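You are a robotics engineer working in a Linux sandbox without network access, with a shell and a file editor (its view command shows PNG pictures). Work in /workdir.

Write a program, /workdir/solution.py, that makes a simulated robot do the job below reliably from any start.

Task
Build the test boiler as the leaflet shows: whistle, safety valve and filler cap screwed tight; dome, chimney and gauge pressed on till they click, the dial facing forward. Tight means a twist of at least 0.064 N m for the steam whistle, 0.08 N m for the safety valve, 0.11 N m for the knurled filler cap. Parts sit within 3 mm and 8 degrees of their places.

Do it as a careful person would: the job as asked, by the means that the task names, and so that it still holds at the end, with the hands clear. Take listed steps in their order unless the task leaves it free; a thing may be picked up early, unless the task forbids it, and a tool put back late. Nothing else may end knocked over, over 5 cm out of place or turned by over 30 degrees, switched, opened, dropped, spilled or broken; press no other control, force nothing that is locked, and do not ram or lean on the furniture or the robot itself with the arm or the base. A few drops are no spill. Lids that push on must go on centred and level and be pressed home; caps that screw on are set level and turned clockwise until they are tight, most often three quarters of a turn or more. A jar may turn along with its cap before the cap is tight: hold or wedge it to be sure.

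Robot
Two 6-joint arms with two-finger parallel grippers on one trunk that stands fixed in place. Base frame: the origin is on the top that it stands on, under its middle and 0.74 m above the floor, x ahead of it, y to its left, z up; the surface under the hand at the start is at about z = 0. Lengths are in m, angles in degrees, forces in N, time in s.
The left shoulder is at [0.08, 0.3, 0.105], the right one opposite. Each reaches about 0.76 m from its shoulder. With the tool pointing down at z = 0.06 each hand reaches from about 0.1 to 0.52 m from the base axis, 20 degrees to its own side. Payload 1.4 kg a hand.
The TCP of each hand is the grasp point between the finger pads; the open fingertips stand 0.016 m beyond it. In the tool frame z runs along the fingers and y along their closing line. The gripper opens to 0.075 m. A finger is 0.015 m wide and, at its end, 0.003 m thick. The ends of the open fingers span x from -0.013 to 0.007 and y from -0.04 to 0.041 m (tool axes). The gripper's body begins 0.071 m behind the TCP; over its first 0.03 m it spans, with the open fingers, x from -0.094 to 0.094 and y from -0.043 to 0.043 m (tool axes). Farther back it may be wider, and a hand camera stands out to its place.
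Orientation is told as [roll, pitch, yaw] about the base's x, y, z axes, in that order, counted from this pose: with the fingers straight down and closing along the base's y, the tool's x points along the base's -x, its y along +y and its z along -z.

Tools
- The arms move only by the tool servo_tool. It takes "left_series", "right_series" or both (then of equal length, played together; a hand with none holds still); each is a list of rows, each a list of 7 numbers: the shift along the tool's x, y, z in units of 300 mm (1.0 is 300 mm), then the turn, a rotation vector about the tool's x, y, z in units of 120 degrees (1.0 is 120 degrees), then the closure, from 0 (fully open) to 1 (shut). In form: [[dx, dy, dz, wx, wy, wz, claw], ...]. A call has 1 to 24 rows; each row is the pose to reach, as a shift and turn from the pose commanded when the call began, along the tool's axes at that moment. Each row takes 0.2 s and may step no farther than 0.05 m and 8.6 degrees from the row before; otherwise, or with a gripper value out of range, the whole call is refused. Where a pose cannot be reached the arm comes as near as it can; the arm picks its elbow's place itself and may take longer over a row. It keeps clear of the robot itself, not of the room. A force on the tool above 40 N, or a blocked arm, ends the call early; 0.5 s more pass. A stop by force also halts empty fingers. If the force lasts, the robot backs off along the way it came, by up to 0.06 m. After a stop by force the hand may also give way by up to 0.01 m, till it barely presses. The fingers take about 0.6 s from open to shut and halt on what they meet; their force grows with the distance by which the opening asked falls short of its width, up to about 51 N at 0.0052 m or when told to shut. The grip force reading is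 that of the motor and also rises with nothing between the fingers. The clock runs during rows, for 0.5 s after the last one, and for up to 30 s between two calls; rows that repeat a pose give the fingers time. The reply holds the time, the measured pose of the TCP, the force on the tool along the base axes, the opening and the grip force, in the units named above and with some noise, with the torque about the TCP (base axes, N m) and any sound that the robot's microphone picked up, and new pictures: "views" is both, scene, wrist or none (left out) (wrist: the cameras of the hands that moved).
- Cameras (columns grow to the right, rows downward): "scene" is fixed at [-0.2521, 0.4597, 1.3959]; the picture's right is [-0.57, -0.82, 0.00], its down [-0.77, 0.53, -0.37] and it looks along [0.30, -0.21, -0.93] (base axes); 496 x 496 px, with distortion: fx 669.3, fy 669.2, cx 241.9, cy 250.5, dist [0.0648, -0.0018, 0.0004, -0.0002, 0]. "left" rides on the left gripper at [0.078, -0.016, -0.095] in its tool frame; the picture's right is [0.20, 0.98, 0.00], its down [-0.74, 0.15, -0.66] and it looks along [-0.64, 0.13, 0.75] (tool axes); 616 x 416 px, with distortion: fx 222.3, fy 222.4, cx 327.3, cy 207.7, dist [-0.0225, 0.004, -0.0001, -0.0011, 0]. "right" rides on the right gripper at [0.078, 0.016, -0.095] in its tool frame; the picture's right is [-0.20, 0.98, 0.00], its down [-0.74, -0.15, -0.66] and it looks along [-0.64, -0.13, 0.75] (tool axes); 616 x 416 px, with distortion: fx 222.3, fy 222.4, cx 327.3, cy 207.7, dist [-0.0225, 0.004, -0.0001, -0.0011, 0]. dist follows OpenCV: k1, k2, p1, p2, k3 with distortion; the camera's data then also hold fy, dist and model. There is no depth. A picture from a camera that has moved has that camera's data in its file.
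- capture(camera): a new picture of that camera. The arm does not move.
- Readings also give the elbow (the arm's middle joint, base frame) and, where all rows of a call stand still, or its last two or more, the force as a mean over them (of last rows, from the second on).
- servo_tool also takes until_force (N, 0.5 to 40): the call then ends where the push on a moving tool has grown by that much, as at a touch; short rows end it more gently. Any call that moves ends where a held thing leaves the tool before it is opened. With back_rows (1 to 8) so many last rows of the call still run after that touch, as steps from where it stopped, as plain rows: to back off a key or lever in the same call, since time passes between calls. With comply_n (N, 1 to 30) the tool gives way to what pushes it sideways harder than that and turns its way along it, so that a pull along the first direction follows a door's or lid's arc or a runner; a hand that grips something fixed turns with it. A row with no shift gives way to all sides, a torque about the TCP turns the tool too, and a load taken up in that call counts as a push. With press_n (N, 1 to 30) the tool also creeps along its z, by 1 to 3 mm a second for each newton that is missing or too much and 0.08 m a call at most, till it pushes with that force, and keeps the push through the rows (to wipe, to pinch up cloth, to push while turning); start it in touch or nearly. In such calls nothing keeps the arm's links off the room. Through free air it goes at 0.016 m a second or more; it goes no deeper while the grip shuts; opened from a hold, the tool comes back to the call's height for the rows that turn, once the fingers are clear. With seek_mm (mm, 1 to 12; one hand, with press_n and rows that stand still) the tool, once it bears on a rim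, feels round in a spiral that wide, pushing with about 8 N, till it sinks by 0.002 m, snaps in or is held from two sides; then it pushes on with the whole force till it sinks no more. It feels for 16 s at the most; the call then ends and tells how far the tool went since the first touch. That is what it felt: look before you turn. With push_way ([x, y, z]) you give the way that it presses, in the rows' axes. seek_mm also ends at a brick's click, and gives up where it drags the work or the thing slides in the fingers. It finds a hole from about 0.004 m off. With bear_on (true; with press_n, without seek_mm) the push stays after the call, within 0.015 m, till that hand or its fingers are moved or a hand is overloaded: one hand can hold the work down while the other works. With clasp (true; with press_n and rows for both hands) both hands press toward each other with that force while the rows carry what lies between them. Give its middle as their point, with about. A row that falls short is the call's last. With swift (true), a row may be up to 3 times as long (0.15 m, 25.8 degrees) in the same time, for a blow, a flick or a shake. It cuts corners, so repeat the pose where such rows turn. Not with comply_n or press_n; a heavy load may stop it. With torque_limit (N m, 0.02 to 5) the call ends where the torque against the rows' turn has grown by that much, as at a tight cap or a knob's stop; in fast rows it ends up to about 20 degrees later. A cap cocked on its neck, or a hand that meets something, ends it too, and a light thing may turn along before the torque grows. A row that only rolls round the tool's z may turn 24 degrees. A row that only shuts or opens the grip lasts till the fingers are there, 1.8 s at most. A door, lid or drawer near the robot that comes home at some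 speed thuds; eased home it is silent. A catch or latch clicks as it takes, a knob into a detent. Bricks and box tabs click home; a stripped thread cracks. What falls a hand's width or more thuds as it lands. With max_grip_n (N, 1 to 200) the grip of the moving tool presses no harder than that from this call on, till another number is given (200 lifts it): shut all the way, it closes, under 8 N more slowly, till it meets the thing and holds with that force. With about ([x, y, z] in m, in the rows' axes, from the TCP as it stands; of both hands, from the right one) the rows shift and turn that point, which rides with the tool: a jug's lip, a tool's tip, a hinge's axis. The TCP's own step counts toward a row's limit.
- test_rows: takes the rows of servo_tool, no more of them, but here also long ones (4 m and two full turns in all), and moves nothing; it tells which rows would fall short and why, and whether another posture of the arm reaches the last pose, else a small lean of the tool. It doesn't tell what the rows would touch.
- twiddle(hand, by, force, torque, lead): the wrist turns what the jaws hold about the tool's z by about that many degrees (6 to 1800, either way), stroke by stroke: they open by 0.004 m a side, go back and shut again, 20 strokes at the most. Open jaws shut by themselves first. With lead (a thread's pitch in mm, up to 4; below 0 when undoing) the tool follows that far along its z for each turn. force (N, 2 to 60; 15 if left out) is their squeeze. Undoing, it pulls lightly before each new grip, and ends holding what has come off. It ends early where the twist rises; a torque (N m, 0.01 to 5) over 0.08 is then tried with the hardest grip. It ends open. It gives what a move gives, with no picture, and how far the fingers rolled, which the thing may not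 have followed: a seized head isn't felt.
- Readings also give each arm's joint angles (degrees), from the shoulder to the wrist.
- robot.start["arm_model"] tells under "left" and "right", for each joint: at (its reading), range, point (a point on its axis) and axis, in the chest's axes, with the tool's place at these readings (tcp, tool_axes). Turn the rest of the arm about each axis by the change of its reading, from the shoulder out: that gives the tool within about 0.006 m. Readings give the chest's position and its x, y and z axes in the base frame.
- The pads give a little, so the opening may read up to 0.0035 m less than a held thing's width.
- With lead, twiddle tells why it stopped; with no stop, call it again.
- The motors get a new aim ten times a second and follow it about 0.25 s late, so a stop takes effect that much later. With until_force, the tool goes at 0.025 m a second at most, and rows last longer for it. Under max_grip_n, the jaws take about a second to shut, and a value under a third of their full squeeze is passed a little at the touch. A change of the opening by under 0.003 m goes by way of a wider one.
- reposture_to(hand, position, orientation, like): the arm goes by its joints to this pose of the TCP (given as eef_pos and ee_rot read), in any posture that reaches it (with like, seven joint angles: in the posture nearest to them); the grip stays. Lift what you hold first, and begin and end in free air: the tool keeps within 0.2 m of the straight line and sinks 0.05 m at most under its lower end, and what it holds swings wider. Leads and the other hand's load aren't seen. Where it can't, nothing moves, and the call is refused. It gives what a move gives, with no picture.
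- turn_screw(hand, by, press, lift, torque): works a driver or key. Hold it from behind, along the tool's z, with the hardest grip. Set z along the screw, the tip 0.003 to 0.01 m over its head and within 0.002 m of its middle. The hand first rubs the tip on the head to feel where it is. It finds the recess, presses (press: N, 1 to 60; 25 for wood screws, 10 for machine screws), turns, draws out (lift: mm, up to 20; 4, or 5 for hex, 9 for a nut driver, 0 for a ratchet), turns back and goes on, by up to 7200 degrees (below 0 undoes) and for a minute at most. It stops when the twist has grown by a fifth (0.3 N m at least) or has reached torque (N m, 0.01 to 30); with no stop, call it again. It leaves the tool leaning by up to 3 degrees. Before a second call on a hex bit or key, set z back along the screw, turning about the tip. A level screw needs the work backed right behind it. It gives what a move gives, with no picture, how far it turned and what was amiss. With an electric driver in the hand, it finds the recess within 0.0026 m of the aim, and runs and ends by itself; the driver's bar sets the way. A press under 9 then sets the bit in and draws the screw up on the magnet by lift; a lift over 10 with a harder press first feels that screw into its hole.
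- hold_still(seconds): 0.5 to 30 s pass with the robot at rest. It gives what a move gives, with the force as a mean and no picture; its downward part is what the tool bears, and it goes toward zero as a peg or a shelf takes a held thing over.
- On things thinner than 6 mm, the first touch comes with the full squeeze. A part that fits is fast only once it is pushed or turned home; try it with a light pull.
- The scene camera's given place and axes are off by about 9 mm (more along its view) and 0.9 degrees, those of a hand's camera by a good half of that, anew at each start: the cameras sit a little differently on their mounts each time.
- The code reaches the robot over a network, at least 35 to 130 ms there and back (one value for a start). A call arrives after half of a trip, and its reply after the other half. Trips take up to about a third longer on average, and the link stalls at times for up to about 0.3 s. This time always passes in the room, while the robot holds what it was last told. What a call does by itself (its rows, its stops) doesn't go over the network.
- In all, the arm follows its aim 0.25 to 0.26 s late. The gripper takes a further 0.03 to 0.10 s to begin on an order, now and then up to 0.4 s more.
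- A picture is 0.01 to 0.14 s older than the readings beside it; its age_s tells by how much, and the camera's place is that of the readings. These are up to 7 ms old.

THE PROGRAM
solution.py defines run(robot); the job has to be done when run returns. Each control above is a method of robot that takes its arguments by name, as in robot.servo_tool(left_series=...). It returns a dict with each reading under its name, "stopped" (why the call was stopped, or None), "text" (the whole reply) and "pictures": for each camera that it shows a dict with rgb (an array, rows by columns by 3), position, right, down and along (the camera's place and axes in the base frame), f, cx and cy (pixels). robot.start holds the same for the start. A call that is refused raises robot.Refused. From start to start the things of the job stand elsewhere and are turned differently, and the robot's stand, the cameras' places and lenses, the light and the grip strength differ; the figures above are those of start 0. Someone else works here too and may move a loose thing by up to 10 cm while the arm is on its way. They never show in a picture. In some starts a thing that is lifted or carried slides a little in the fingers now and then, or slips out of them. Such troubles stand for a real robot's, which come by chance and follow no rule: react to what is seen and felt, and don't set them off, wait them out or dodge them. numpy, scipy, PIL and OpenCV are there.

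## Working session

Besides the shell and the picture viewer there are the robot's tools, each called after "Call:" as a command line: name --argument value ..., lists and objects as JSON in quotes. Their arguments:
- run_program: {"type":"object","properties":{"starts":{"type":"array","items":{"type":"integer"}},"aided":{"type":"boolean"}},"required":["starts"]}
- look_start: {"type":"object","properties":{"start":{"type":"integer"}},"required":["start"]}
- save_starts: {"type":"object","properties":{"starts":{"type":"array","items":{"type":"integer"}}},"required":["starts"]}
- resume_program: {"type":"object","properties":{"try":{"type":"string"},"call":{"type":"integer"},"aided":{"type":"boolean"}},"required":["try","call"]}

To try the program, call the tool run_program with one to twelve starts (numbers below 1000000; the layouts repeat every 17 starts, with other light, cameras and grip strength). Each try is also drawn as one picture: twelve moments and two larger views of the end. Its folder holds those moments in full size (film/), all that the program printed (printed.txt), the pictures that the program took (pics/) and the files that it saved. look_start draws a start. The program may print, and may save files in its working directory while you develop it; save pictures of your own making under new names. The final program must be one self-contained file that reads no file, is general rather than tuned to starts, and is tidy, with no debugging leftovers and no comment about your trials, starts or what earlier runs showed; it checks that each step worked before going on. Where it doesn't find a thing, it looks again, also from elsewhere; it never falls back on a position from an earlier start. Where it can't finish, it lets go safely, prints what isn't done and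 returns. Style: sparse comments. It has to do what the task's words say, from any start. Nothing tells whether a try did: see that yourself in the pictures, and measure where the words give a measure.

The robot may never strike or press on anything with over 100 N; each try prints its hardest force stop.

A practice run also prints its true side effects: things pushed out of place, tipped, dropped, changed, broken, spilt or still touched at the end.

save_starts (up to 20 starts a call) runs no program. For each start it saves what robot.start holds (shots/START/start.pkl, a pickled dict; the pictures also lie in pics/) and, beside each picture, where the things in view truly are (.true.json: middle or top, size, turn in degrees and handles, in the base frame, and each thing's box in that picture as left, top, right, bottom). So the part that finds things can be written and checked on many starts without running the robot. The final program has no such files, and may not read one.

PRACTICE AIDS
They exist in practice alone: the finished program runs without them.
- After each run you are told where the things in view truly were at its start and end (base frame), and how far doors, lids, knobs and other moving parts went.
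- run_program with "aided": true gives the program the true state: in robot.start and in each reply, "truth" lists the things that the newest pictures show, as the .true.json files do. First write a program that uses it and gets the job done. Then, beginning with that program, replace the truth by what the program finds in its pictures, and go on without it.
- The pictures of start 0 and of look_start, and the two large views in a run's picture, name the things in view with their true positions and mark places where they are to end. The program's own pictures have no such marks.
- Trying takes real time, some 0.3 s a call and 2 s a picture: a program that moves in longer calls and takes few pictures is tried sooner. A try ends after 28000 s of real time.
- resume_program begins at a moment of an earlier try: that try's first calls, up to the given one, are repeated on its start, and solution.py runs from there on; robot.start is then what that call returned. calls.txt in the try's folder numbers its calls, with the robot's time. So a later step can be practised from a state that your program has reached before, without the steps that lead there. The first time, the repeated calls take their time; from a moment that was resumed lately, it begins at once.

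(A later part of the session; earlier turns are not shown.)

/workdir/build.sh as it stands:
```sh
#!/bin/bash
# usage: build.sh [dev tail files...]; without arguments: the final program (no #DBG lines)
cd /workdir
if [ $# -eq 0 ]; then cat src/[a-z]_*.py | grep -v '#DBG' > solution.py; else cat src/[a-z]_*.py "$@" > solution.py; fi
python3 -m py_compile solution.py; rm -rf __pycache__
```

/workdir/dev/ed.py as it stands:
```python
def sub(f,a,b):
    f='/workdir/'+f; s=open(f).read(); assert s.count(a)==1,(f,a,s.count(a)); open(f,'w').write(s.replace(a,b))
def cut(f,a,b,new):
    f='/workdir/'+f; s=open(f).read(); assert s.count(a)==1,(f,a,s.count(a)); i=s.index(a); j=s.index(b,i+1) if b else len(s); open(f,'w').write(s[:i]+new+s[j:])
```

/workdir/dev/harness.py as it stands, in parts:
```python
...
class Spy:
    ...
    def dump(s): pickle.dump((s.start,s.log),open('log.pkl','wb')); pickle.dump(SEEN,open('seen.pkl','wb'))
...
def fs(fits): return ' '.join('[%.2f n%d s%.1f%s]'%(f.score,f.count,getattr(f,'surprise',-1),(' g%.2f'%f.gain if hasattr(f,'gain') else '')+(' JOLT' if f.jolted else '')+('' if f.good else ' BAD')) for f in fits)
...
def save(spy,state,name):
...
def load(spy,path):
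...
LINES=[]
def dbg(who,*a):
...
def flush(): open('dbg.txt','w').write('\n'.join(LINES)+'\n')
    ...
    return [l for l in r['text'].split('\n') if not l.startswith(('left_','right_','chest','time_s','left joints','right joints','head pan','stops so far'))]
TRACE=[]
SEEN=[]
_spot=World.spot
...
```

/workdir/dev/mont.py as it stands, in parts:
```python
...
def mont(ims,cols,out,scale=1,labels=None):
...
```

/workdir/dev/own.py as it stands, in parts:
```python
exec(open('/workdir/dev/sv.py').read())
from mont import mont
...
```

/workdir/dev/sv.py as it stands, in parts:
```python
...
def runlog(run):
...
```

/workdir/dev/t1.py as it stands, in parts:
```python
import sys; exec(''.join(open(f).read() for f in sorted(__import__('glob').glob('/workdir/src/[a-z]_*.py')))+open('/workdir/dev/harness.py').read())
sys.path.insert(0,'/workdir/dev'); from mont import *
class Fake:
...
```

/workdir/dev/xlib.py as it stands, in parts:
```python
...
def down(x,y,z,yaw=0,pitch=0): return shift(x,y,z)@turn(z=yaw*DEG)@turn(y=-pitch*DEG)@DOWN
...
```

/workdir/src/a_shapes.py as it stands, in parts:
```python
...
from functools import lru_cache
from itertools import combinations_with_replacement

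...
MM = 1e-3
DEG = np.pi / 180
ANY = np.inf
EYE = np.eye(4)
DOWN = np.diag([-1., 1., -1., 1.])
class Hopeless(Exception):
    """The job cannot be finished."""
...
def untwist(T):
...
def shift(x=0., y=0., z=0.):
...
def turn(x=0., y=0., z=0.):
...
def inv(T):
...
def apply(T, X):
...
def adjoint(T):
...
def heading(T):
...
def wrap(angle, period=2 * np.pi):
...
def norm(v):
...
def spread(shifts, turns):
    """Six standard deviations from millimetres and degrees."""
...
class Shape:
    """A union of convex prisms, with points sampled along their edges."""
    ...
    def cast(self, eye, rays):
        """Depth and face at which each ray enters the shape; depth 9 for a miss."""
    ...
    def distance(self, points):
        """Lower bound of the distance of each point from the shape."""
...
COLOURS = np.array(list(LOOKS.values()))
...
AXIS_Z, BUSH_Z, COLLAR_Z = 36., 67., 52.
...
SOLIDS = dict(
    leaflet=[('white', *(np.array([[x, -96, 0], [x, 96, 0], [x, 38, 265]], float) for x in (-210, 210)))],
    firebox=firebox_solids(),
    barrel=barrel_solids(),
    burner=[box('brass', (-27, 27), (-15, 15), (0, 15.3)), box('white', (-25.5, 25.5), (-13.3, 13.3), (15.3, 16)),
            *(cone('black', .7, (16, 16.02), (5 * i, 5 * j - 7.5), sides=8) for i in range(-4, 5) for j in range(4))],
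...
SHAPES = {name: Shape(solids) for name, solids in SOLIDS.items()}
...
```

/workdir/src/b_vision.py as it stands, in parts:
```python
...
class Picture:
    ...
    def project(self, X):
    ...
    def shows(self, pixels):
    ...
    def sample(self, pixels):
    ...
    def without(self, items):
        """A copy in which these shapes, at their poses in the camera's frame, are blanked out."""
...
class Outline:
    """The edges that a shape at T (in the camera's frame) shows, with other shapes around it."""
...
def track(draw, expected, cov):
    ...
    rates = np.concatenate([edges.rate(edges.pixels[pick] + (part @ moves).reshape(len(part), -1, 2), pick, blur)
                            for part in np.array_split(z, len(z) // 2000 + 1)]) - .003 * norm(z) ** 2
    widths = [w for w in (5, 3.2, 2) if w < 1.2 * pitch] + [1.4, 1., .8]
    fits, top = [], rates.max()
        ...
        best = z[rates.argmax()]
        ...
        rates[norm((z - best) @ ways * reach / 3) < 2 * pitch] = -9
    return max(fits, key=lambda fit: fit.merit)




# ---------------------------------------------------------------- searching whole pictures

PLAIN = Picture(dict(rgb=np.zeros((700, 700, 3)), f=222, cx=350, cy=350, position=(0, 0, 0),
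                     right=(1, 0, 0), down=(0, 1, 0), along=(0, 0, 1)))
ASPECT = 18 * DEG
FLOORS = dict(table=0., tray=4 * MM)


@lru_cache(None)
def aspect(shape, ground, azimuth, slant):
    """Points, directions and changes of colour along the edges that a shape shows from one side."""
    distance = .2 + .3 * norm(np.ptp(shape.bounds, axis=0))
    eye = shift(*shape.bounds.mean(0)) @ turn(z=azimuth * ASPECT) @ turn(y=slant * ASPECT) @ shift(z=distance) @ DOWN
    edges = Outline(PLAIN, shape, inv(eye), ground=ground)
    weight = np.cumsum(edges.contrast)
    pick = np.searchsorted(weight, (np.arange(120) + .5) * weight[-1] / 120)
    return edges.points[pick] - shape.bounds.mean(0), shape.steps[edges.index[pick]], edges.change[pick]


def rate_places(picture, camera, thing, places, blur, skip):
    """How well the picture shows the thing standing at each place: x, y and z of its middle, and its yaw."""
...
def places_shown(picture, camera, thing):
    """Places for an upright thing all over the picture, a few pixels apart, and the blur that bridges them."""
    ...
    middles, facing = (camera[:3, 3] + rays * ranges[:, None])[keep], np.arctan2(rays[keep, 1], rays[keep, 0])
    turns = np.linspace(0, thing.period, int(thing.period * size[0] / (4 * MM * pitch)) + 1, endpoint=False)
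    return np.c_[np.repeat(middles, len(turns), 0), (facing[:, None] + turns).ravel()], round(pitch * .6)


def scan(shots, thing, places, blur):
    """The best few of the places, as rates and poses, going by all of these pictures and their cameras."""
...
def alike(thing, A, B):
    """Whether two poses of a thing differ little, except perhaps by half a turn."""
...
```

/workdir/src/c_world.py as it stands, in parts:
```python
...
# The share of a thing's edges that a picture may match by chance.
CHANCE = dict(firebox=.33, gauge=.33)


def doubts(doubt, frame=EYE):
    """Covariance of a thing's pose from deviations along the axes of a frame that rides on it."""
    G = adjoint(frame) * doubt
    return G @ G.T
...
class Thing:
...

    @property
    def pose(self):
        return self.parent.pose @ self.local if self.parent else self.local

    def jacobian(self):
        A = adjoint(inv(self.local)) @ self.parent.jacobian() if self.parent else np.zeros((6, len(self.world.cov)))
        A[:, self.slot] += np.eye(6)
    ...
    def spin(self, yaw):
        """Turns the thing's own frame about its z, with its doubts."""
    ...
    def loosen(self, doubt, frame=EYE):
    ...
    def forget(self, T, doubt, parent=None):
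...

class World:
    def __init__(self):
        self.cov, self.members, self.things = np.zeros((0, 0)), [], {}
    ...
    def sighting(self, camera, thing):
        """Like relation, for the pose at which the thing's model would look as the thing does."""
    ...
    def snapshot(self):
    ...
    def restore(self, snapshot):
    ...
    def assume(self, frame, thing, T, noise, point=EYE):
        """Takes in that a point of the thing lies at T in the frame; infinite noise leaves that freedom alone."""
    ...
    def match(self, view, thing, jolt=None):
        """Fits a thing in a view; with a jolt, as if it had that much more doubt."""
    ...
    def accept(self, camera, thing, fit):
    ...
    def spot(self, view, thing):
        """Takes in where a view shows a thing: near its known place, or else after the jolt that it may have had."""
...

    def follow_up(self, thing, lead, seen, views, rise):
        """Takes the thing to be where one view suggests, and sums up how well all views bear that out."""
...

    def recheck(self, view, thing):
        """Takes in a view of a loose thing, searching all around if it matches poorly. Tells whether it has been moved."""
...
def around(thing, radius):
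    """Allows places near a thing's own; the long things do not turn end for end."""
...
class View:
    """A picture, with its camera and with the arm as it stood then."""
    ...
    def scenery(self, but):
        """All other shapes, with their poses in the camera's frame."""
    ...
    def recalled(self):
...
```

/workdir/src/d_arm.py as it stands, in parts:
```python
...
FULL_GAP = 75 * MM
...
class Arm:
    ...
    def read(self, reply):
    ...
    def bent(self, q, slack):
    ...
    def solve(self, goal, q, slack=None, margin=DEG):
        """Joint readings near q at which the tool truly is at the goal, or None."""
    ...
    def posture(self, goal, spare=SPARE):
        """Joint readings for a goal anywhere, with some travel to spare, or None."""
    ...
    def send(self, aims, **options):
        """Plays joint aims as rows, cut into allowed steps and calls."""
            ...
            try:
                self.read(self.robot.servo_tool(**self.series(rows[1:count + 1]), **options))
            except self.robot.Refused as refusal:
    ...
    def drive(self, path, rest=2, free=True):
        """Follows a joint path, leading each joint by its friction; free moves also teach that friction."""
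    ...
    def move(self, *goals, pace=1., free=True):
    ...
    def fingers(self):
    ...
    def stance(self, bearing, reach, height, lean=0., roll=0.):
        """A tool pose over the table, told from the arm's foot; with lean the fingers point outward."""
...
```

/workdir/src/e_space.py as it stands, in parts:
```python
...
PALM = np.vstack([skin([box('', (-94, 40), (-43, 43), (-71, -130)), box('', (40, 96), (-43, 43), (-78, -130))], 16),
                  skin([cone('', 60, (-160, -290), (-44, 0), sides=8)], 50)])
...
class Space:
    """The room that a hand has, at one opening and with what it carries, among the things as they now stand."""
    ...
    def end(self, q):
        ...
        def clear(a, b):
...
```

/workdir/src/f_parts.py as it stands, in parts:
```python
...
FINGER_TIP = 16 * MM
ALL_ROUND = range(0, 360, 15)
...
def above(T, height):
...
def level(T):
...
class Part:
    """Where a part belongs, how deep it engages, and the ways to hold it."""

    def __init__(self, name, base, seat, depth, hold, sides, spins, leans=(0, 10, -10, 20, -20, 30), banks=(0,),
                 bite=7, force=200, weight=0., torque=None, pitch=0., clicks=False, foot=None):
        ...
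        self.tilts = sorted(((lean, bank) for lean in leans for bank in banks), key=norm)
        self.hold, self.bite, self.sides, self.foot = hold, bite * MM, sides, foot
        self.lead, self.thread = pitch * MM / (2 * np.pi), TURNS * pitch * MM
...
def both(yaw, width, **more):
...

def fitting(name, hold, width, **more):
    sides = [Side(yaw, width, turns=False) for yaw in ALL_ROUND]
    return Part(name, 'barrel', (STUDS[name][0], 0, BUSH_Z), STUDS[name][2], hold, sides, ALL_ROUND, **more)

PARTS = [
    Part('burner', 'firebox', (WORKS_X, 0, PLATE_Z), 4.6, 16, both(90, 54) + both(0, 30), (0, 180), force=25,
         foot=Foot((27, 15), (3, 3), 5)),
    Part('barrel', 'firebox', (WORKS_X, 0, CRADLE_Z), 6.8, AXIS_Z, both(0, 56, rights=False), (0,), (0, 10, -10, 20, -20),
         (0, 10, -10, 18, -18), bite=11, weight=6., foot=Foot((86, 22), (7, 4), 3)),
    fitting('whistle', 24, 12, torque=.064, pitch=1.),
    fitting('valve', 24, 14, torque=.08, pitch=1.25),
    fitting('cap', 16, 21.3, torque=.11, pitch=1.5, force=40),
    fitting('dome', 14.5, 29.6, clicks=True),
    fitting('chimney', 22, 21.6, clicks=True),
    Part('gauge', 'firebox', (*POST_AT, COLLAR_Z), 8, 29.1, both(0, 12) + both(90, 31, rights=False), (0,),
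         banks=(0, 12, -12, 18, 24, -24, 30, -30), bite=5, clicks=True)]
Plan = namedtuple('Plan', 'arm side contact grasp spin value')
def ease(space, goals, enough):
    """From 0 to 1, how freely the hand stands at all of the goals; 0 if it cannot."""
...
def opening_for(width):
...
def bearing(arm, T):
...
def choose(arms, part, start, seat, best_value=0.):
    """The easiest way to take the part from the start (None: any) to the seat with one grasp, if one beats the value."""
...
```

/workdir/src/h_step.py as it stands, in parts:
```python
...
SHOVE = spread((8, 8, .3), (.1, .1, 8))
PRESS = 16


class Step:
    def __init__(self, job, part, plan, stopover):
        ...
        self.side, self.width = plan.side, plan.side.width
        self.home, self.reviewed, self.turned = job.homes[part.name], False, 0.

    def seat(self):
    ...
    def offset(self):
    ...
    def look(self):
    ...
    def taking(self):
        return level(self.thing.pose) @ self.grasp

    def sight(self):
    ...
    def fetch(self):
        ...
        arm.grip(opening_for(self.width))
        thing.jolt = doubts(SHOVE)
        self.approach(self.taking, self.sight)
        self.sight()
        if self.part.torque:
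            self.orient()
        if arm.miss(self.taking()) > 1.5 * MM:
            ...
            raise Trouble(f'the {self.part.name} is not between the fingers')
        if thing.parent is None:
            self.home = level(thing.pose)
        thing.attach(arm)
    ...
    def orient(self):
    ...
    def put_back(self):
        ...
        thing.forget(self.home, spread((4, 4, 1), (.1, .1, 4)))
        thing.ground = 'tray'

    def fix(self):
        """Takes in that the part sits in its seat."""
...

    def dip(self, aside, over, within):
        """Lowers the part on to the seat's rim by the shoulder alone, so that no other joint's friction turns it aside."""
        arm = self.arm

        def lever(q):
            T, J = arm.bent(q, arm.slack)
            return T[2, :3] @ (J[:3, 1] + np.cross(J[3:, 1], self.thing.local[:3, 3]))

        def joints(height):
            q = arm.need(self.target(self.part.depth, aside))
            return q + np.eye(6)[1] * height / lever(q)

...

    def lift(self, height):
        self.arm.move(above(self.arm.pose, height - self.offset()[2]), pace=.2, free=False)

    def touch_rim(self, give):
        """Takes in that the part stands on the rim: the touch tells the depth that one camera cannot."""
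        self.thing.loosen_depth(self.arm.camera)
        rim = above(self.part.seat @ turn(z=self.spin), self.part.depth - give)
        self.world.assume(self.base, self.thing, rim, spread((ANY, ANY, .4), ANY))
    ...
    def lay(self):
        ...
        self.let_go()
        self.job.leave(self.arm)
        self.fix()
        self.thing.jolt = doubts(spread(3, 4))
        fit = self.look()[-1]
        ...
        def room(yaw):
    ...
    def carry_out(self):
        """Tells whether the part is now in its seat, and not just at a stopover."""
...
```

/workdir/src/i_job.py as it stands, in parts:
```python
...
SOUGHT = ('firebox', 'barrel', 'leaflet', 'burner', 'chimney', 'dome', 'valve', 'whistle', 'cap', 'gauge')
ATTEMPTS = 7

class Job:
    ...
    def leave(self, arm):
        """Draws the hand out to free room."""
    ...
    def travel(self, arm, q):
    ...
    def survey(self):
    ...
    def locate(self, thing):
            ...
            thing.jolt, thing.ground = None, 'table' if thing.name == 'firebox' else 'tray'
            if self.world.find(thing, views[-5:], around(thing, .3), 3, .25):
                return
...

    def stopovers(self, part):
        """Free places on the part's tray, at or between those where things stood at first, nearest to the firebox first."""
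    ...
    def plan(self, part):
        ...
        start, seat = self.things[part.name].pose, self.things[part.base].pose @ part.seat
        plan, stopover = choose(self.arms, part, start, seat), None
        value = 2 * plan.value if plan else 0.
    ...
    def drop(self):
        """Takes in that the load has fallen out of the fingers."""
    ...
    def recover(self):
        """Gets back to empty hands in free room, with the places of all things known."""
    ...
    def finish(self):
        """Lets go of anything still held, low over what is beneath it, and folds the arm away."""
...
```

```bash
cd /workdir; export OMP_NUM_THREADS=1; cp -r src /workdir/src_033
cat > /tmp/e3.py <<'EOF'
exec(open('/workdir/dev/ed.py').read())
open('/workdir/src/a_shapes.py','a').write('''
@lru_cache(None)
def rolled(name, roll):
    """The shape of a thing that lies rolled by this angle about its x, and the thing's pose in that shape's frame."""
    points = apply(turn(x=roll * DEG), SHAPES[name].points)
    T = shift(*(points.min(0) + points.max(0))[:2] / -2, -points[:, 2].min()) @ turn(x=roll * DEG)
    return Shape([(stuff, *(apply(T, ring * MM) / MM for ring in rings)) for stuff, *rings in SOLIDS[name]]), T


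''')
sub('src/b_vision.py','''    return max(fits, key=lambda fit: fit.merit)




''','''    return max(fits, key=lambda fit: fit.merit)


def tint(picture, shape, T, others):
    """The share of a shape's visible surface that has the right colour in the picture."""
    rim = picture.project(apply(T, shape.points[::5]))
    pixels = np.stack(np.meshgrid(*np.linspace(rim.min(0), rim.max(0), 24).T), -1).reshape(-1, 2)
    rays = picture.rays(pixels)
    depth, face = shape.cast(inv(T)[:3, 3], rays @ T[:3, :3])
    seen = (depth < 9) & picture.shows(pixels)
    for other, at in others:
        seen &= other.cast(inv(at)[:3, 3], rays @ at[:3, :3])[0] > depth
    miss = (picture.sample(pixels[None])[0] - COLOURS[shape.stuff[face]]) / [1, .2, .2]
    return np.exp(-.5 * norm(miss) ** 2) @ seen / max(seen.sum(), 1)


''')
sub('src/b_vision.py',"int(thing.period * size[0] / (4 * MM * pitch))","int(thing.period * size[:2].max() / (4 * MM * pitch))")
sub('src/c_world.py','''CHANCE = dict(firebox=.33, gauge=.33)
''','''CHANCE = dict(firebox=.33, gauge=.33)
# About which rolls a thing may come to rest after a fall.
ROLLS = dict(burner=(0, 30, 60, 90, 120, 150, 180), barrel=(0, 40, -40, 80, -80, 130, -130), whistle=(0, 70, 90, 110),
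             valve=(0, 70, 90, 110, 180), cap=(0, 30, 90, 150, 180), dome=(0, 30, 90, 120, 180), chimney=(0, 75, 90, 105),
             gauge=(0, 70, 90, 110, -70, -90, -110))
''')
sub('src/c_world.py','''    def jacobian(self):
        A = adjoint(inv(self.local))''','''    @property
    def fallen(self):
        return self.parent is None and self.local[2, 2] < np.cos(7 * DEG)

    def jacobian(self):
        A = adjoint(inv(self.local))''')
sub('src/c_world.py','''class World:
''','''class Lie:
    """A way in which a thing is sought: standing upright, or fallen and about at a given roll."""

    def __init__(self, thing, roll=None):
        self.ground, self.fallen = thing.ground, roll is not None
        self.shape, self.T = rolled(thing.name, roll) if self.fallen else (thing.shape, EYE)
        self.period = 2 * np.pi if self.fallen and roll % 180 else thing.period
        self.pivot = inv(self.T) @ shift(*self.shape.bounds.mean(0)) if self.fallen else EYE


class World:
''')
cut('src/c_world.py','    def follow_up(','    def recheck(','''    def follow_up(self, thing, lie, lead, seen, views, rise):
        """Takes the thing to be where one view suggests, and sums up how well all views bear that out."""
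        evidence, tilt = 0., 10 if lie.fallen else .1
        for view in [lead] + [view for view in views if view is not lead]:
            with view.recalled():
                if view is lead:
                    thing.forget(view.camera.pose @ seen, np.zeros(6))
                    thing.loosen(spread((200, 200, rise), (tilt, tilt, 90 if lie.period else 3)), lie.pivot)
                    self.assume(view.camera, thing, seen @ lie.pivot, spread((4, 4, ANY), (ANY, ANY, 6)), lie.pivot)
                fit = self.match(view, thing)
                evidence += fit.evidence
                TRACE.append('%d/%d' % (100 * fit.merit, fit.count) if fit.count else '-')  #DBG
                if thing.lost:
                    evidence += fit.shown * (.5 * (tint(view.picture, thing.shape, fit.T, view.scenery(thing)) - .6) - .04 * lie.fallen)
                    TRACE.append('c%d' % (100 * tint(view.picture, thing.shape, fit.T, view.scenery(thing))))  #DBG
                if fit.good and fit.evidence > 0:
                    self.accept(view.camera, thing, fit)
                elif view is lead:
                    return -1.
        return evidence

    def leads(self, thing, lies, views, allowed):
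        """Where the views suggest that a thing is: rate, lie, view, and pose in its camera's frame and in the room."""
        shots, leads = [], []
        for view in views:
            with view.recalled():
                shots.append((view.picture.without(view.scenery(thing)), view.camera.pose))
        if thing.name == 'leaflet':
            places = np.mgrid[.3:.7:.012, -.6:.6:.02, .133:.134, -130 * DEG:-50 * DEG:3.5 * DEG].reshape(4, -1).T
            for rate, T in scan(shots, thing, places, 7):
                place = np.array([[*apply(T, thing.shape.bounds.mean(0)), heading(T)]])
                k = np.argmax([rate_places(*shot, thing, place, 7, 1) for shot in shots])
                leads.append((rate, lies[0], views[k], inv(shots[k][1]) @ T, T))
            return leads
        for (view, (picture, camera)), lie in product(zip(views, shots), lies):
            places, blur = places_shown(picture, camera, lie)
            leads += [(rate, lie, view, inv(camera) @ T, T) for rate, T in scan([(picture, camera)], lie, places[allowed(places)], blur)]
        return sorted(leads, key=lambda lead: -lead[0])

    def find(self, thing, views, allowed, rise=.3, least=.12):
        """Searches the views for a thing at an allowed place; its floor is sure to `rise` mm. If lost, it may have fallen."""
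        before, best, tried = self.snapshot(), None, []
        thing.forget(shift(9), np.zeros(6))
        lies = [Lie(thing, roll) for roll in (None, *ROLLS.get(thing.name, ()) * thing.lost)]
        leads = self.leads(thing, lies, views, allowed)
        for rate, lie, view, seen, T in leads:
            if len(tried) > 2 + len(lies) * 1.5 or best and rate < .7 * leads[0][0]:
                break
            if any(way is lie and alike(lie, T, other) for way, other in tried):
                continue
            tried.append((lie, T))
            flips = lie.period > np.pi and thing.name != 'leaflet' and allowed(np.array([[*T[:3, 3], heading(T) + np.pi]]))[0]
            for yaw in (0, np.pi) if flips else (0,):
                TRACE.clear()  #DBG
                self.restore(before)
                evidence = self.follow_up(thing, lie, view, seen @ turn(z=yaw) @ lie.T, views, rise)
                dbg(None, 'lead', thing.name, '%.2f' % rate, whereabouts(thing, lie), 'ev %.2f' % evidence, *TRACE)  #DBG
                if evidence > least:
                    best, least = self.snapshot(), evidence
        self.restore(best or before)
        if best:
            self.things[thing.name], thing.lost = thing, False
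        return bool(best)

''')
sub('src/a_shapes.py',"from itertools import combinations_with_replacement","from itertools import combinations_with_replacement, product")
sub('dev/harness.py','TRACE=[]\n','''def whereabouts(t,lie=None): return '%s%s yaw %d tilt %d'%('' if lie is None else 'L%d '%round(untwist(lie.T)[3]/DEG) if lie.fallen else 'U ',(apply(t.pose,t.shape.bounds.mean(0))/MM).round().astype(int),np.arctan2(t.pose[1,0],t.pose[0,0])/DEG,np.arccos(np.clip(t.pose[2,2],-1,1))/DEG)
TRACE=[]
''')
EOF
python3 /tmp/e3.py
cat > dev/f109.py <<'EOF'
exec(open('/workdir/dev/sv.py').read())
run='033_start109'; st,log,S=runlog(run)
spy=Spy(Fake(st)); job,_=load(spy,f'/workdir/runs/{run}/surveyed.ck'); w=job.world; arm=job.arms[1]; th=job.things['burner']
views=[]; r0=None
for n,(k,kw,r,tag) in enumerate(log,1):
    if k=='servo_tool': r0=r
    if k=='capture' and 47<n<66:
        arm.read(r0); views.append(View(arm.camera,picture(run,n),[(arm.fingers(),inv(arm.camera.local))])); w.spot(views[-1],job.works[0])
th.lost=True
for m in (2,3,5):
    b=w.snapshot(); t=time.time(); LINES.clear(); ok=w.find(th,views[:m],around(th,.3),5,.25); print(m,ok,whereabouts(th),'%.0fs'%(time.time()-t)); print('\n'.join(sorted(LINES,key=lambda l:-float(l.split('ev ')[1].split()[0]))[:5])); w.restore(b)
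EOF
python3 dev/f109.py
```

```text
2 False [115  45  13] yaw 85 tilt 0 22s
 lead burner 0.42 L180 [151  28  15] yaw 80 tilt 165 ev 0.09 37/117 c44 36/121 c47
 lead burner 0.54 L120 [149  21  24] yaw 85 tilt 116 ev 0.01 34/125 c40 34/131 c43
 lead burner 0.45 L150 [156  27  20] yaw 83 tilt 137 ev -0.03 30/120 c42 31/123 c45
 lead burner 0.48 L90 [142  22  22] yaw -97 tilt 101 ev -0.06 27/149 c50 24/148 c54
 lead burner 0.42 L30 [350 159  18] yaw 159 tilt 31 ev -0.15 24/90 c17 - c0
3 False [115  45  13] yaw 85 tilt 0 18s
 lead burner 0.39 L120 [144  34  16] yaw 81 tilt 118 ev 0.05 29/97 c55 31/115 c46 34/119 c49
 lead burner 0.54 L120 [149  22  23] yaw 85 tilt 116 ev -0.01 34/125 c40 34/131 c43 28/112 c47
 lead burner 0.42 L180 [151  28  15] yaw 80 tilt 165 ev -0.08 37/117 c44 36/121 c47 11/118 c48
 lead burner 0.42 L30 [351 159  19] yaw 159 tilt 28 ev -0.19 24/90 c17 - c0 31/27 c5
 lead burner 0.48 L90 [142  22  22] yaw -97 tilt 101 ev -0.20 27/149 c50 24/148 c54 12/179 c57
5 True [167  30  25] yaw -96 tilt 116 29s
 lead burner 0.40 L120 [167  30  25] yaw -96 tilt 116 ev 0.35 77/113 c17 56/81 c20 62/83 c20 37/214 c18 40/48 c26
 lead burner 0.40 L120 [171  35  28] yaw 84 tilt 126 ev -0.01 67/77 c17 42/49 c24 56/49 c21 1/42 c37 17/40 c27
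 lead burner 0.53 L90 [148  26  19] yaw 82 tilt 104 ev -0.05 30/145 c32 26/146 c46 30/151 c49 28/123 c52 40/167 c48
 lead burner 0.54 L120 [151  24  21] yaw 85 tilt 117 ev -0.15 34/125 c40 34/131 c43 28/112 c47 30/100 c29 26/148 c43
 lead burner 0.42 L180 [151  28  15] yaw 80 tilt 165 ev -0.30 37/117 c44 36/121 c47 11/118 c48 16/64 c32 20/118 c44
```

```bash
cd /workdir; export OMP_NUM_THREADS=1; cat > dev/f109b.py <<'EOF'
exec(open('/workdir/dev/f109.py').read().split('th.lost=True')[0])
def paint(v,th,s=6,pad=22):
    with v.recalled():
        T=w.sighting(v.camera,th)[0]; pic=v.picture; others=v.scenery(th)
    o=Outline(pic,th.shape,T,others,th.ground); c=pic.project(apply(T,th.shape.bounds.mean(0))).astype(int); h=45
    im=cv2.resize((255*(pic.rgb[...,::-1]/255.)**.7).astype(np.uint8),None,fx=s,fy=s,interpolation=cv2.INTER_CUBIC)
    for oo,col in [(o,(0,255,0))]+[(Outline(pic,m,U),(255,0,0)) for m,U in others if m is SHAPES['barrel']]:
        for p in ((oo.pixels+.5)*s-.5).round().astype(int): im[p[1]:p[1]+2,p[0]:p[0]+2]=col
    print(c,pic.look[c[1],c[0]])
    return im[max(c[1]-h,0)*s:(c[1]+h)*s,max(c[0]-h,0)*s:(c[0]+h)*s]
T=turn(z=84*DEG)@turn(x=117*DEG); T=shift(.149,.026,.021)@T@shift(z=-.008)
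th.forget(T,spread(3,4))
ims=[]
for v in (views[0],views[1],views[4]):
    with v.recalled():
        for t in (job.things['barrel'],th): print(t.name,fs([w.spot(v,t)]),whereabouts(t))
    ims.append(paint(v,th))
mont(ims,3,'/workdir/v/a.png',.8)
EOF
python3 dev/f109b.py
```

```text
barrel [0.33 n867 s0.8] [193  88  43] yaw -94 tilt 0
burner [0.38 n121 s0.6] [149  26  20] yaw 82 tilt 117
[298 128] [1.4  0.25 0.4 ]
barrel [0.33 n816 s1.2] [191  87  43] yaw -94 tilt 0
burner [0.38 n124 s0.6] [149  26  19] yaw 83 tilt 117
[304 176] [1.59 0.27 0.39]
barrel [0.29 n1252 s2.6] [191  86  43] yaw -94 tilt 0
burner [0.46 n125 s1.0] [149  26  20] yaw 82 tilt 117
[273  36] [1.48 0.19 0.29]
```

View /workdir/v/a.png

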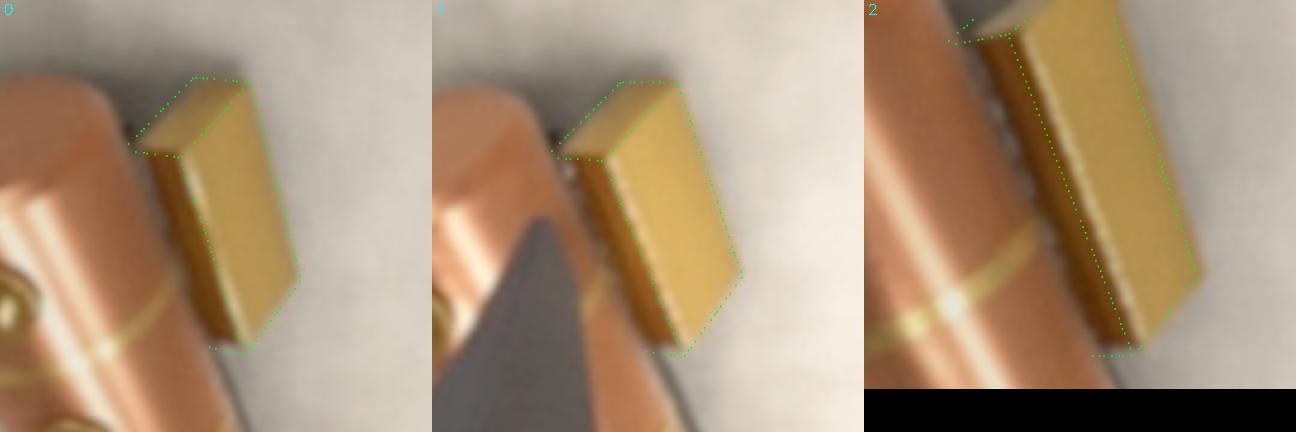

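```bash
cd /workdir; export OMP_NUM_THREADS=1; cat > src/g_righting.py <<'EOF'
# ---------------------------------------------------------------- setting a fallen part upright

# The gripper's body must pass over the trays' rims.
RIMS = 15 * MM


def rolling_holds(arms, part):
    """The grasps by which a part can be rolled about its x."""
    (height, bite), holds = part.girth, []
    for arm, side, angle in product(arms, part.sides, np.arange(-180, 180, 5) * DEG):
        across = abs(np.sin(side.yaw)) > .999
        if across or part.name == 'barrel' and abs(angle) < 32 * DEG:
            contact = shift(z=height * MM) @ turn(z=side.yaw) @ turn(x=0. if across else angle) @ DOWN
            holds.append(Plan(arm, side, contact, contact @ turn(y=angle * across) @ shift(z=bite * MM - FINGER_TIP), 0., 0.))
    return holds


def righting(arms, part, starts, places):
    """The first of the fewest regrasps that set the part upright: which start, the plan, and where to set the part down.

    The hand leans one way to take the part and the other way to set it down; a small tilt that is left rights itself.
    """
    holds = rolling_holds(arms, part)
    spots = [shift(*place) @ turn(z=yaw * DEG) for place in places for yaw in range(0, 360, 20)]

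    @lru_cache(None)
    def space(arm, gap):
        return Space(arm, gap, without=[arm.world.things[part.name]])

    def headroom(goal):
        return (apply(goal, PALM)[:, 2].min() - RIMS) / .012 if goal[2, 2] < -.5 else 0.

    def worth(hold, T):
        goal = T @ hold.grasp
        if headroom(goal) <= 0:
            return 0.
        return min(headroom(goal), ease(space(hold.arm, opening_for(hold.side.width)), [goal, above(goal, 15 * MM)], 6 * MM))

    def taking(T, steps):
        best = .003, None, None
        for k, hold in enumerate(holds):
            value = headroom(T @ hold.grasp) > 0 and fits(k, steps) and worth(hold, T)
            if value > best[0] and min(value, setting(k, steps)[0]) > best[0]:
                best = min(value, setting(k, steps)[0]), hold, setting(k, steps)[1]
        return best

    @lru_cache(None)
    def fits(k, steps):
        """The rolls at which this hold can set the part down, each with the roll to which it then settles."""
        rolls = [(rest + tilt, rest) for tilt in (0, 6, -6, 12, -12) for rest in ((0,), (90, -90), (90, -90, 180))[steps]]
        return [pair for pair in rolls if headroom(spots[0] @ rolled(part.name, pair[0])[1] @ holds[k].grasp) > 0]

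    @lru_cache(None)
    def onward(spot, rest, steps):
        return taking(spots[spot] @ rolled(part.name, rest)[1], steps)[0]

    @lru_cache(None)
    def setting(k, steps):
        best = 0., None
        for (roll, rest), spot in product(fits(k, steps), range(len(spots))):
            T, share = spots[spot] @ rolled(part.name, roll)[1], 1 - abs(roll - rest) / 24
            if best[0] < .35 * share:
                value = worth(holds[k], T) * share
                value = min(value, onward(spot, rest, steps - 1)) if steps and value > best[0] else value
                best = (value, T) if value > best[0] else best
        return best

    ways = []
    for steps, (k, start) in product(range(3), enumerate(starts)):
        value, hold, goal = taking(start, steps)
        ways += [(value / 4 ** steps, k, hold, goal)] if hold else []
        if ways and value > .05:
            break
    if not ways:
        raise Hopeless(f'the {part.name} has fallen where no arm can set it up')
    return max(ways, key=lambda way: way[0])[1:]


EOF
cat > /tmp/e4.py <<'EOF'
exec(open('/workdir/dev/ed.py').read())
sub('src/f_parts.py',"def __init__(self, name, base, seat, depth, hold, sides, spins, leans","def __init__(self, name, base, seat, depth, hold, girth, sides, spins, leans")
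sub('src/f_parts.py',"self.hold, self.bite, self.sides, self.foot = hold, bite * MM, sides, foot","self.hold, self.bite, self.girth, self.sides, self.foot = hold, bite * MM, girth, sides, foot")
sub('src/f_parts.py','''    """Where a part belongs, how deep it engages, and the ways to hold it."""''','''    """Where a part belongs, how deep it engages, and the ways to hold it; `girth` is the hold and bite after a fall."""''')
sub('src/f_parts.py',"def fitting(name, hold, width, **more):","def fitting(name, hold, girth, width, **more):")
sub('src/f_parts.py',"STUDS[name][2], hold, sides, ALL_ROUND","STUDS[name][2], hold, girth, sides, ALL_ROUND")
sub('src/f_parts.py',"4.6, 16, both(90, 54)","4.6, 16, (9, 3), both(90, 54)")
sub('src/f_parts.py',"6.8, AXIS_Z, both(0, 56, rights=False), (0,), (0, 10, -10, 20, -20),\n         (0, 10","6.8, AXIS_Z, (AXIS_Z, 8), both(0, 56, rights=False), (0,),\n         (0, 10, -10, 20, -20), (0, 10")
sub('src/f_parts.py',"'whistle', 24, 12","'whistle', 24, (28, 2), 12")
sub('src/f_parts.py',"'valve', 24, 14","'valve', 24, (27, 2.5), 14")
sub('src/f_parts.py',"'cap', 16, 21.3","'cap', 16, (13, 3), 21.3")
sub('src/f_parts.py',"'dome', 14.5, 29.6","'dome', 14.5, (13, 4), 29.6")
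sub('src/f_parts.py',"'chimney', 22, 21.6","'chimney', 22, (45, 5), 21.6")
sub('src/f_parts.py',"8, 29.1, both(0, 12)","8, 29.1, (29.1, 2.5), both(0, 12)")
sub('src/c_world.py',"barrel=(0, 40, -40, 80, -80, 130, -130)","barrel=(0, 40, -40, 80, -80)")
sub('src/c_world.py','''                    return -1.
        return evidence
''','''                    return -1.
        return -1. if thing.lost and self.overlap(thing) > 6 * MM else evidence

    def overlap(self, thing):
        points = apply(thing.pose, thing.hull.points[::3])
        return -min(other.hull.distance(apply(inv(other.pose), points)).min() for other in self.things.values()
                    if other is not thing and not other.lost)
''')
sub('src/h_step.py','''        self.home, self.reviewed, self.turned = job.homes[part.name], False, 0.
''','''        self.righting, self.reviewed, self.turned = self.thing.fallen, False, 0.
        self.home = stopover if self.righting else job.homes[part.name]
''')
sub('src/h_step.py',"        return level(self.thing.pose) @ self.grasp\n","        return (self.thing.pose if self.righting else level(self.thing.pose)) @ self.grasp\n")
sub('src/h_step.py',"        thing.jolt = doubts(SHOVE)\n","        thing.jolt = doubts(SHOVE, pose(thing.pose[:3, :3].T, thing.shape.bounds.mean(0)))\n")
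sub('src/h_step.py',"        if self.part.torque:\n            self.orient()","        if self.part.torque and not self.righting:\n            self.orient()")
sub('src/h_step.py',"        if thing.parent is None:\n            self.home","        if thing.parent is None and not self.righting:\n            self.home")
sub('src/h_step.py','''        thing.ground = 'tray'

''','''        thing.ground, thing.lost = 'tray', self.righting

''')
sub('src/h_step.py','''            self.job.leave(self.arm)
            return False
''','''            self.job.recover()
            return False
''')
sub('src/h_step.py','''    def lift(self, height):
        self.arm.move(above(self.arm.pose, height - self.offset()[2]), pace=.2, free=False)
''','''    def lift(self, height):
        arm, rise = self.arm, height - self.offset()[2]
        if arm.solve(above(arm.pose, rise), arm.q) is None:
            arm.drive([arm.q + SHOULDER * rise / self.lever(arm.q)], free=False)
        else:
            arm.move(above(arm.pose, rise), pace=.2, free=False)
''')
sub('src/h_step.py','''    def dip(self, aside, over, within):
        """Lowers the part on to the seat's rim by the shoulder alone, so that no other joint's friction turns it aside."""
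        arm = self.arm

        def lever(q):
            T, J = arm.bent(q, arm.slack)
            return T[2, :3] @ (J[:3, 1] + np.cross(J[3:, 1], self.thing.local[:3, 3]))

''','''    def lever(self, q):
        """How far the held thing rises as the shoulder turns."""
        T, J = self.arm.bent(q, self.arm.slack)
        return T[2, :3] @ (J[:3, 1] + np.cross(J[3:, 1], self.thing.local[:3, 3]))

    def dip(self, aside, over, within):
        """Lowers the part on to the seat's rim by the shoulder alone, so that no other joint's friction turns it aside."""
        arm, lever = self.arm, self.lever

''')
sub('src/h_step.py',"q + np.eye(6)[1] * height","q + SHOULDER * height")
sub('src/h_step.py',"PRESS = 16\n","SHOULDER, PRESS = np.eye(6)[1], 16\n")
sub('src/i_job.py',"ATTEMPTS = 7","ATTEMPTS = 10")
cut('src/i_job.py','    def stopovers(','        plan, stopover = choose','''    def free_places(self, part):
        """Places on the part's tray, at or between those where things stood at first, nearest to the firebox first."""
        homes = [self.homes[other.name][:3, 3] for other in PARTS if other is part or not (other.foot or part.foot)]
        taken = np.array([thing.middle for thing in self.things.values() if thing.name != part.name])
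        places = [(a + b) / 2 for a, b in combinations_with_replacement(homes, 2) if norm(a - b) < .11]
        if part.name == 'burner':
            along = self.homes['barrel'][:3, 0]
            places += [homes[0] + k * along * (along @ (self.homes['barrel'][:3, 3] - homes[0])) for k in (1, 2)]
        places = [place for place in places if norm((taken - place)[:, :2]).min() > .04]
        return sorted(places, key=lambda place: norm(place - self.works[0].pose[:3, 3]))

    def stopovers(self, part):
        for place, yaw in product(self.free_places(part), (0, 45, -45, 90, -90, 180) if part.name == 'gauge' else (0,)):
            yield shift(*place) @ turn(z=heading(self.homes[part.name]) + yaw * DEG)

    def plan_righting(self, part):
        thing, yaws = self.things[part.name], [0.]
        if part.round:
            thing.spin(np.arctan2(-thing.pose[2, 0], thing.pose[2, 1]))
            self.world.assume(None, thing, thing.pose, spread(ANY, (ANY, ANY, .1)))
            yaws = [yaw for yaw in np.arange(6) * 30 * DEG if abs((thing.pose @ turn(z=yaw))[2, 0]) < .15]
        k, plan, goal = righting(self.arms, part, [thing.pose @ turn(z=yaw) for yaw in yaws], self.free_places(part)[:6])
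        thing.spin(yaws[k])
        return Step(self, part, plan, goal)

    def plan(self, part):
        """The step that seats the part; if it has fallen, or no grasp serves well, a step that leads up to that."""
        if self.things[part.name].fallen:
            return self.plan_righting(part)
        start, seat = self.things[part.name].pose, self.things[part.base].pose @ part.seat
''')
sub('src/c_world.py','''    @property
    def fallen(self):''','''    @property
    def middle(self):
        return apply(self.pose, self.shape.bounds.mean(0))

    @property
    def fallen(self):''')
sub('src/i_job.py',"around(thing, .3), 3, .25)","around(thing, .3), 4, .25)")
EOF
python3 /tmp/e4.py; cat > dev/rplan.py <<'EOF'
# offline: righting plans for random fallen poses. usage: rplan.py RUN SEED N
exec(open('/workdir/dev/sv.py').read())
run=sys.argv[1]; rng=np.random.default_rng(int(sys.argv[2])); st,log,S=runlog(run)
spy=Spy(Fake(st)); job,_=load(spy,f'/workdir/runs/{run}/surveyed.ck'); w=job.world
for k,part in enumerate(PARTS):
    th=job.things[part.name]
    for rep in range(int(sys.argv[3]) if part.name!='barrel' else 0):
        b=w.snapshot(); home=th.pose[:3,3]; seat=(job.things[part.base].pose@part.seat)[:3,3]
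        for _ in range(99):
            roll=rng.choice(dict(burner=[90,180,120],cap=[90,180],dome=[90,180],gauge=[90,-90]).get(part.name,[90]))
            p=home+(seat-home)*rng.uniform(0,.5)+rng.normal(size=3)*.025; p[2]=rng.choice([0,.004])
            th.forget(shift(*p)@turn(z=rng.uniform(0,6.3))@rolled(part.name,roll)[1],spread(1,1))
            if w.overlap(th)<-.002: break
        t=time.time(); out=[whereabouts(th)]
        try:
            for _ in range(4):
                s=job.plan(part); a=th.pose@s.grasp; g=s.stopover@s.grasp; r=np.arctan2(s.stopover[2,1],s.stopover[2,2])/DEG
                out.append('%s lean %d>%d roll %d'%(s.arm.name[0],np.arccos(-a[2,2])/DEG,np.arccos(-g[2,2])/DEG,round(r)))
                rest=int(round(r/90)*90); th.forget(s.stopover@inv(rolled(part.name,int(round(r)))[1])@rolled(part.name,rest)[1],spread(1,1))
                if not th.fallen: s=job.plan(part); out.append('relay' if s.stopover is not None else 'ok'); break
        except Hopeless as e: out.append('FAIL '+str(e)[-22:])
        print(part.name,' | '.join(out),'%.0fs'%(time.time()-t),flush=True); w.restore(b)
    th.forget(part.seat,spread(.1,.1),job.things[part.base])
EOF
(timeout 550 python3 dev/rplan.py 033_start109 1 2 > /tmp/r1.txt 2>&1) & (timeout 550 python3 dev/rplan.py 032_start76 2 2 > /tmp/r2.txt 2>&1); wait; cat /tmp/r1.txt /tmp/r2.txt | cut -c1-150
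```

```text
Traceback (most recent call last):
  File "/workdir/dev/rplan.py", line 17, in <module>
    s=job.plan(part); a=th.pose@s.grasp; g=s.stopover@s.grasp; r=np.arctan2(s.stopover[2,1],s.stopover[2,2])/DEG
  File "<string>", line 2128, in plan
  File "<string>", line 2121, in plan_righting
  File "<string>", line 1518, in righting
  File "<string>", line 1491, in taking
TypeError: '>' not supported between instances of 'list' and 'float'
Traceback (most recent call last):
  File "/workdir/dev/rplan.py", line 17, in <module>
    s=job.plan(part); a=th.pose@s.grasp; g=s.stopover@s.grasp; r=np.arctan2(s.stopover[2,1],s.stopover[2,2])/DEG
  File "<string>", line 2128, in plan
  File "<string>", line 2121, in plan_righting
  File "<string>", line 1518, in righting
  File "<string>", line 1491, in taking
TypeError: '>' not supported between instances of 'list' and 'float'
```

```bash
cd /workdir; export OMP_NUM_THREADS=1; python3 - <<'EOF'
exec(open('/workdir/dev/ed.py').read())
sub('src/g_righting.py',"value = headroom(T @ hold.grasp) > 0 and fits(k, steps) and worth(hold, T)","value = worth(hold, T) if headroom(T @ hold.grasp) > 0 and fits(k, steps) else 0.")
EOF
(timeout 550 python3 dev/rplan.py 033_start109 1 2 > /tmp/r1.txt 2>&1) & (timeout 550 python3 dev/rplan.py 032_start76 2 2 > /tmp/r2.txt 2>&1); wait; cat /tmp/r1.txt /tmp/r2.txt | cut -c1-150
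```

```text
burner [127 -35  17] yaw 145 tilt 119 | r lean 5>23 roll 102 | l lean 40>37 roll 12 | ok 23s
burner [123   6  17] yaw -5 tilt 119 | FAIL e no arm can set it up 0s
whistle [ 103 -305   11] yaw -9 tilt 90 | FAIL e no arm can set it up 1s
whistle [ 192 -393    7] yaw -138 tilt 90 | r lean 4>4 roll 90 | r lean 14>21 roll 96 | r lean 40>44 roll 6 | ok 85s
valve [ 165 -397    8] yaw -128 tilt 90 | r lean 20>19 roll 90 | r lean 40>44 roll 6 | ok 7s
valve [ 129 -394    8] yaw -176 tilt 90 | FAIL e no arm can set it up 0s
cap [ 130 -448   13] yaw -75 tilt 180 | r lean 34>43 roll -102 | r lean 39>37 roll 12 | ok 4s
cap [ 132 -434    9] yaw -49 tilt 180 | r lean 0>0 roll 180 | r lean 40>37 roll -102 | r lean 39>37 roll 12 | ok 20s
dome [ 188 -382   18] yaw -100 tilt 179 | r lean 35>43 roll -102 | r lean 34>42 roll 12 | ok 4s
dome [ 187 -401   19] yaw -12 tilt 90 | r lean 0>0 roll 90 | r lean 40>37 roll 12 | ok 4s
chimney [ 230 -486   18] yaw 8 tilt 90 | r lean 35>35 roll 90 | r lean 35>54 roll 0 | ok 7s
chimney [ 185 -411   18] yaw -121 tilt 90 | r lean 14>14 roll 90 | r lean 35>54 roll 0 | ok 5s
gauge [ 138 -508    8] yaw -62 tilt 90 | r lean 30>47 roll 12 | relay 7s
gauge [ 201 -515    8] yaw 143 tilt 90 | r lean 30>47 roll 12 | relay 8s
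burner [143 425  17] yaw 54 tilt 119 | FAIL e no arm can set it up 1s
burner [160 428   8] yaw -80 tilt 179 | l lean 35>43 roll 102 | l lean 9>2 roll 102 | l lean 39>37 roll 12 | ok 40s
whistle [149  12   7] yaw -127 tilt 90 | l lean 35>42 roll 12 | ok 9s
whistle [146  37   7] yaw -37 tilt 90 | r lean 30>47 roll 12 | ok 7s
valve [136 -54   8] yaw 122 tilt 90 | l lean 35>42 roll 12 | ok 5s
valve [186 -87  12] yaw 164 tilt 90 | l lean 35>42 roll 12 | ok 4s
cap [ 131 -101   13] yaw 40 tilt 180 | r lean 40>37 roll 102 | r lean 34>42 roll 12 | ok 7s
cap [ 157 -201   13] yaw -136 tilt 179 | r lean 35>43 roll -102 | l lean 39>37 roll 12 | ok 5s
dome [248  17  19] yaw -177 tilt 90 | l lean 0>0 roll 90 | l lean 40>37 roll 12 | ok 5s
dome [245  -4  15] yaw 17 tilt 90 | r lean 40>37 roll 12 | ok 2s
chimney [191 -39  14] yaw 53 tilt 90 | r lean 30>53 roll 6 | ok 5s
chimney [198 -90  14] yaw -31 tilt 90 | r lean 25>53 roll 12 | ok 3s
gauge [205   5  12] yaw 23 tilt 90 | r lean 40>44 roll 6 | ok 5s
gauge [ 236 -180   12] yaw -73 tilt 90 | r lean 35>49 roll -6 | ok 0s
```

```bash
cd /workdir; export OMP_NUM_THREADS=1; python3 - <<'EOF'
exec(open('/workdir/dev/ed.py').read())
sub('src/g_righting.py','''        across = abs(np.sin(side.yaw)) > .999
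        if across or part.name == 'barrel' and abs(angle) < 32 * DEG:
''','''        across, along = abs(np.sin(side.yaw)) > .999, abs(np.cos(side.yaw)) > .999
        if across or along and abs(wrap(angle, np.pi)) < (1 if side.rights else 31) * DEG:
''')
EOF
cat > dev/drops.py <<'EOF'

# ---- dev: open the fingers on purpose during a carry, then exercise the recovery
ARMED={}
_ga=Spy.__getattr__
def _dropping(s,k):
    f=_ga(s,k)
    if k!='servo_tool': return f
    def call(**kw):
        arm=ARMED.get('arm')
        if arm is None or not arm.load or not arm.load.steady: return f(**kw)
        key=arm.name+'_series'; rows=kw[key]
        if ARMED['rows']>=len(rows): ARMED['rows']-=len(rows); return f(**kw)
        n=min(ARMED['rows'],20); ARMED.clear(); claw=max(0.,1-(arm.held+.012)/FULL_GAP)
        rows=(rows+rows[-1:]*3)[:n+3]; rows=rows[:n]+[r[:6]+[claw] for r in rows[n:]]
        f(**{key:rows}); r=dict(f(**{key:[[0.]*6+[claw]]*2})); r['stopped']='the held thing left the tool'; return r
    return call
Spy.__getattr__=_dropping
def told(rb,name):
    t=rb.truth[name]; return '%s yaw %s tilt %s z %s'%((np.array(t['centre'])/MM).round().astype(int),t['yaw'],t['tilt'],t['foot_top_z'])
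def run(robot):
    robot=Spy(robot); job=Job(robot); job.survey(); rng=np.random.default_rng(int(abs(job.arms[0].camera.local[0,3])*1e9))
    parts=[PARTS[k] for k in rng.permutation([0,0,2,3,4,5,6,7])]; parts=list(dict.fromkeys(parts))[:4]
    for part in parts:
        thing=job.things[part.name]
        try:
            plan=choose(job.arms,part,thing.pose,thing.pose); job.step=Step(job,part,plan,None); arm=plan.arm
            ARMED.update(arm=arm,rows=int(rng.integers(5,19))); dbg(arm,'DROPTEST',part.name,ARMED['rows'])
            try:
                job.step.fetch()
                for reach in (.2,.25,.3,.35):
                    q=arm.posture(arm.stance(bearing(arm,job.works[0].pose),reach,.17,15*DEG))
                    if q is not None and Space(arm,arm.gap,arm.load).end(q)[1]>.02: job.travel(arm,q); break
                ARMED['rows']=0; arm.send([arm.aim]*3)
            except Slipped: job.drop()
            job.leave(arm); save(robot,(job,None),part.name+'_dropped')
            try: job.recover()
            finally: dbg(arm,'FOUND',part.name,'lost' if thing.lost else whereabouts(thing),'TRUE',told(robot,part.name)); print(LINES[-1])
            for k in range(6):
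                if not thing.fallen: break
                try:
                    job.step=s=job.plan(part); a=thing.pose@s.grasp; g=s.stopover@s.grasp
                    dbg(s,'RIGHT',part.name,'lean %d>%d roll %d'%(np.arccos(-a[2,2])/DEG,np.arccos(-g[2,2])/DEG,np.arctan2(s.stopover[2,1],s.stopover[2,2])/DEG))
                    s.carry_out()
                except Trouble as trouble:
                    print(trouble); dbg(job.working,'TROUBLE',trouble)
                    if isinstance(trouble,Slipped): job.drop()
                    job.recover()
                dbg(job.working,'NOW',part.name,whereabouts(thing),'TRUE',told(robot,part.name)); print(LINES[-1])
        except Exception as e:
            print('FAILED',part.name,repr(e)); dbg(None,'FAILED',part.name,repr(e),__import__('traceback').format_exc()[-400:] if not isinstance(e,(Trouble,Hopeless)) else '')
            ARMED.clear(); arm=job.working
            if arm.load: job.drop()
            thing.forget(shift(*robot.truth[part.name]['centre'][:2],.004),spread(1,1)); thing.lost=False
        flush()
    job.finish(); robot.dump(); flush()
EOF
./build.sh dev/harness.py dev/drops.py
```

```text
(no output)
```

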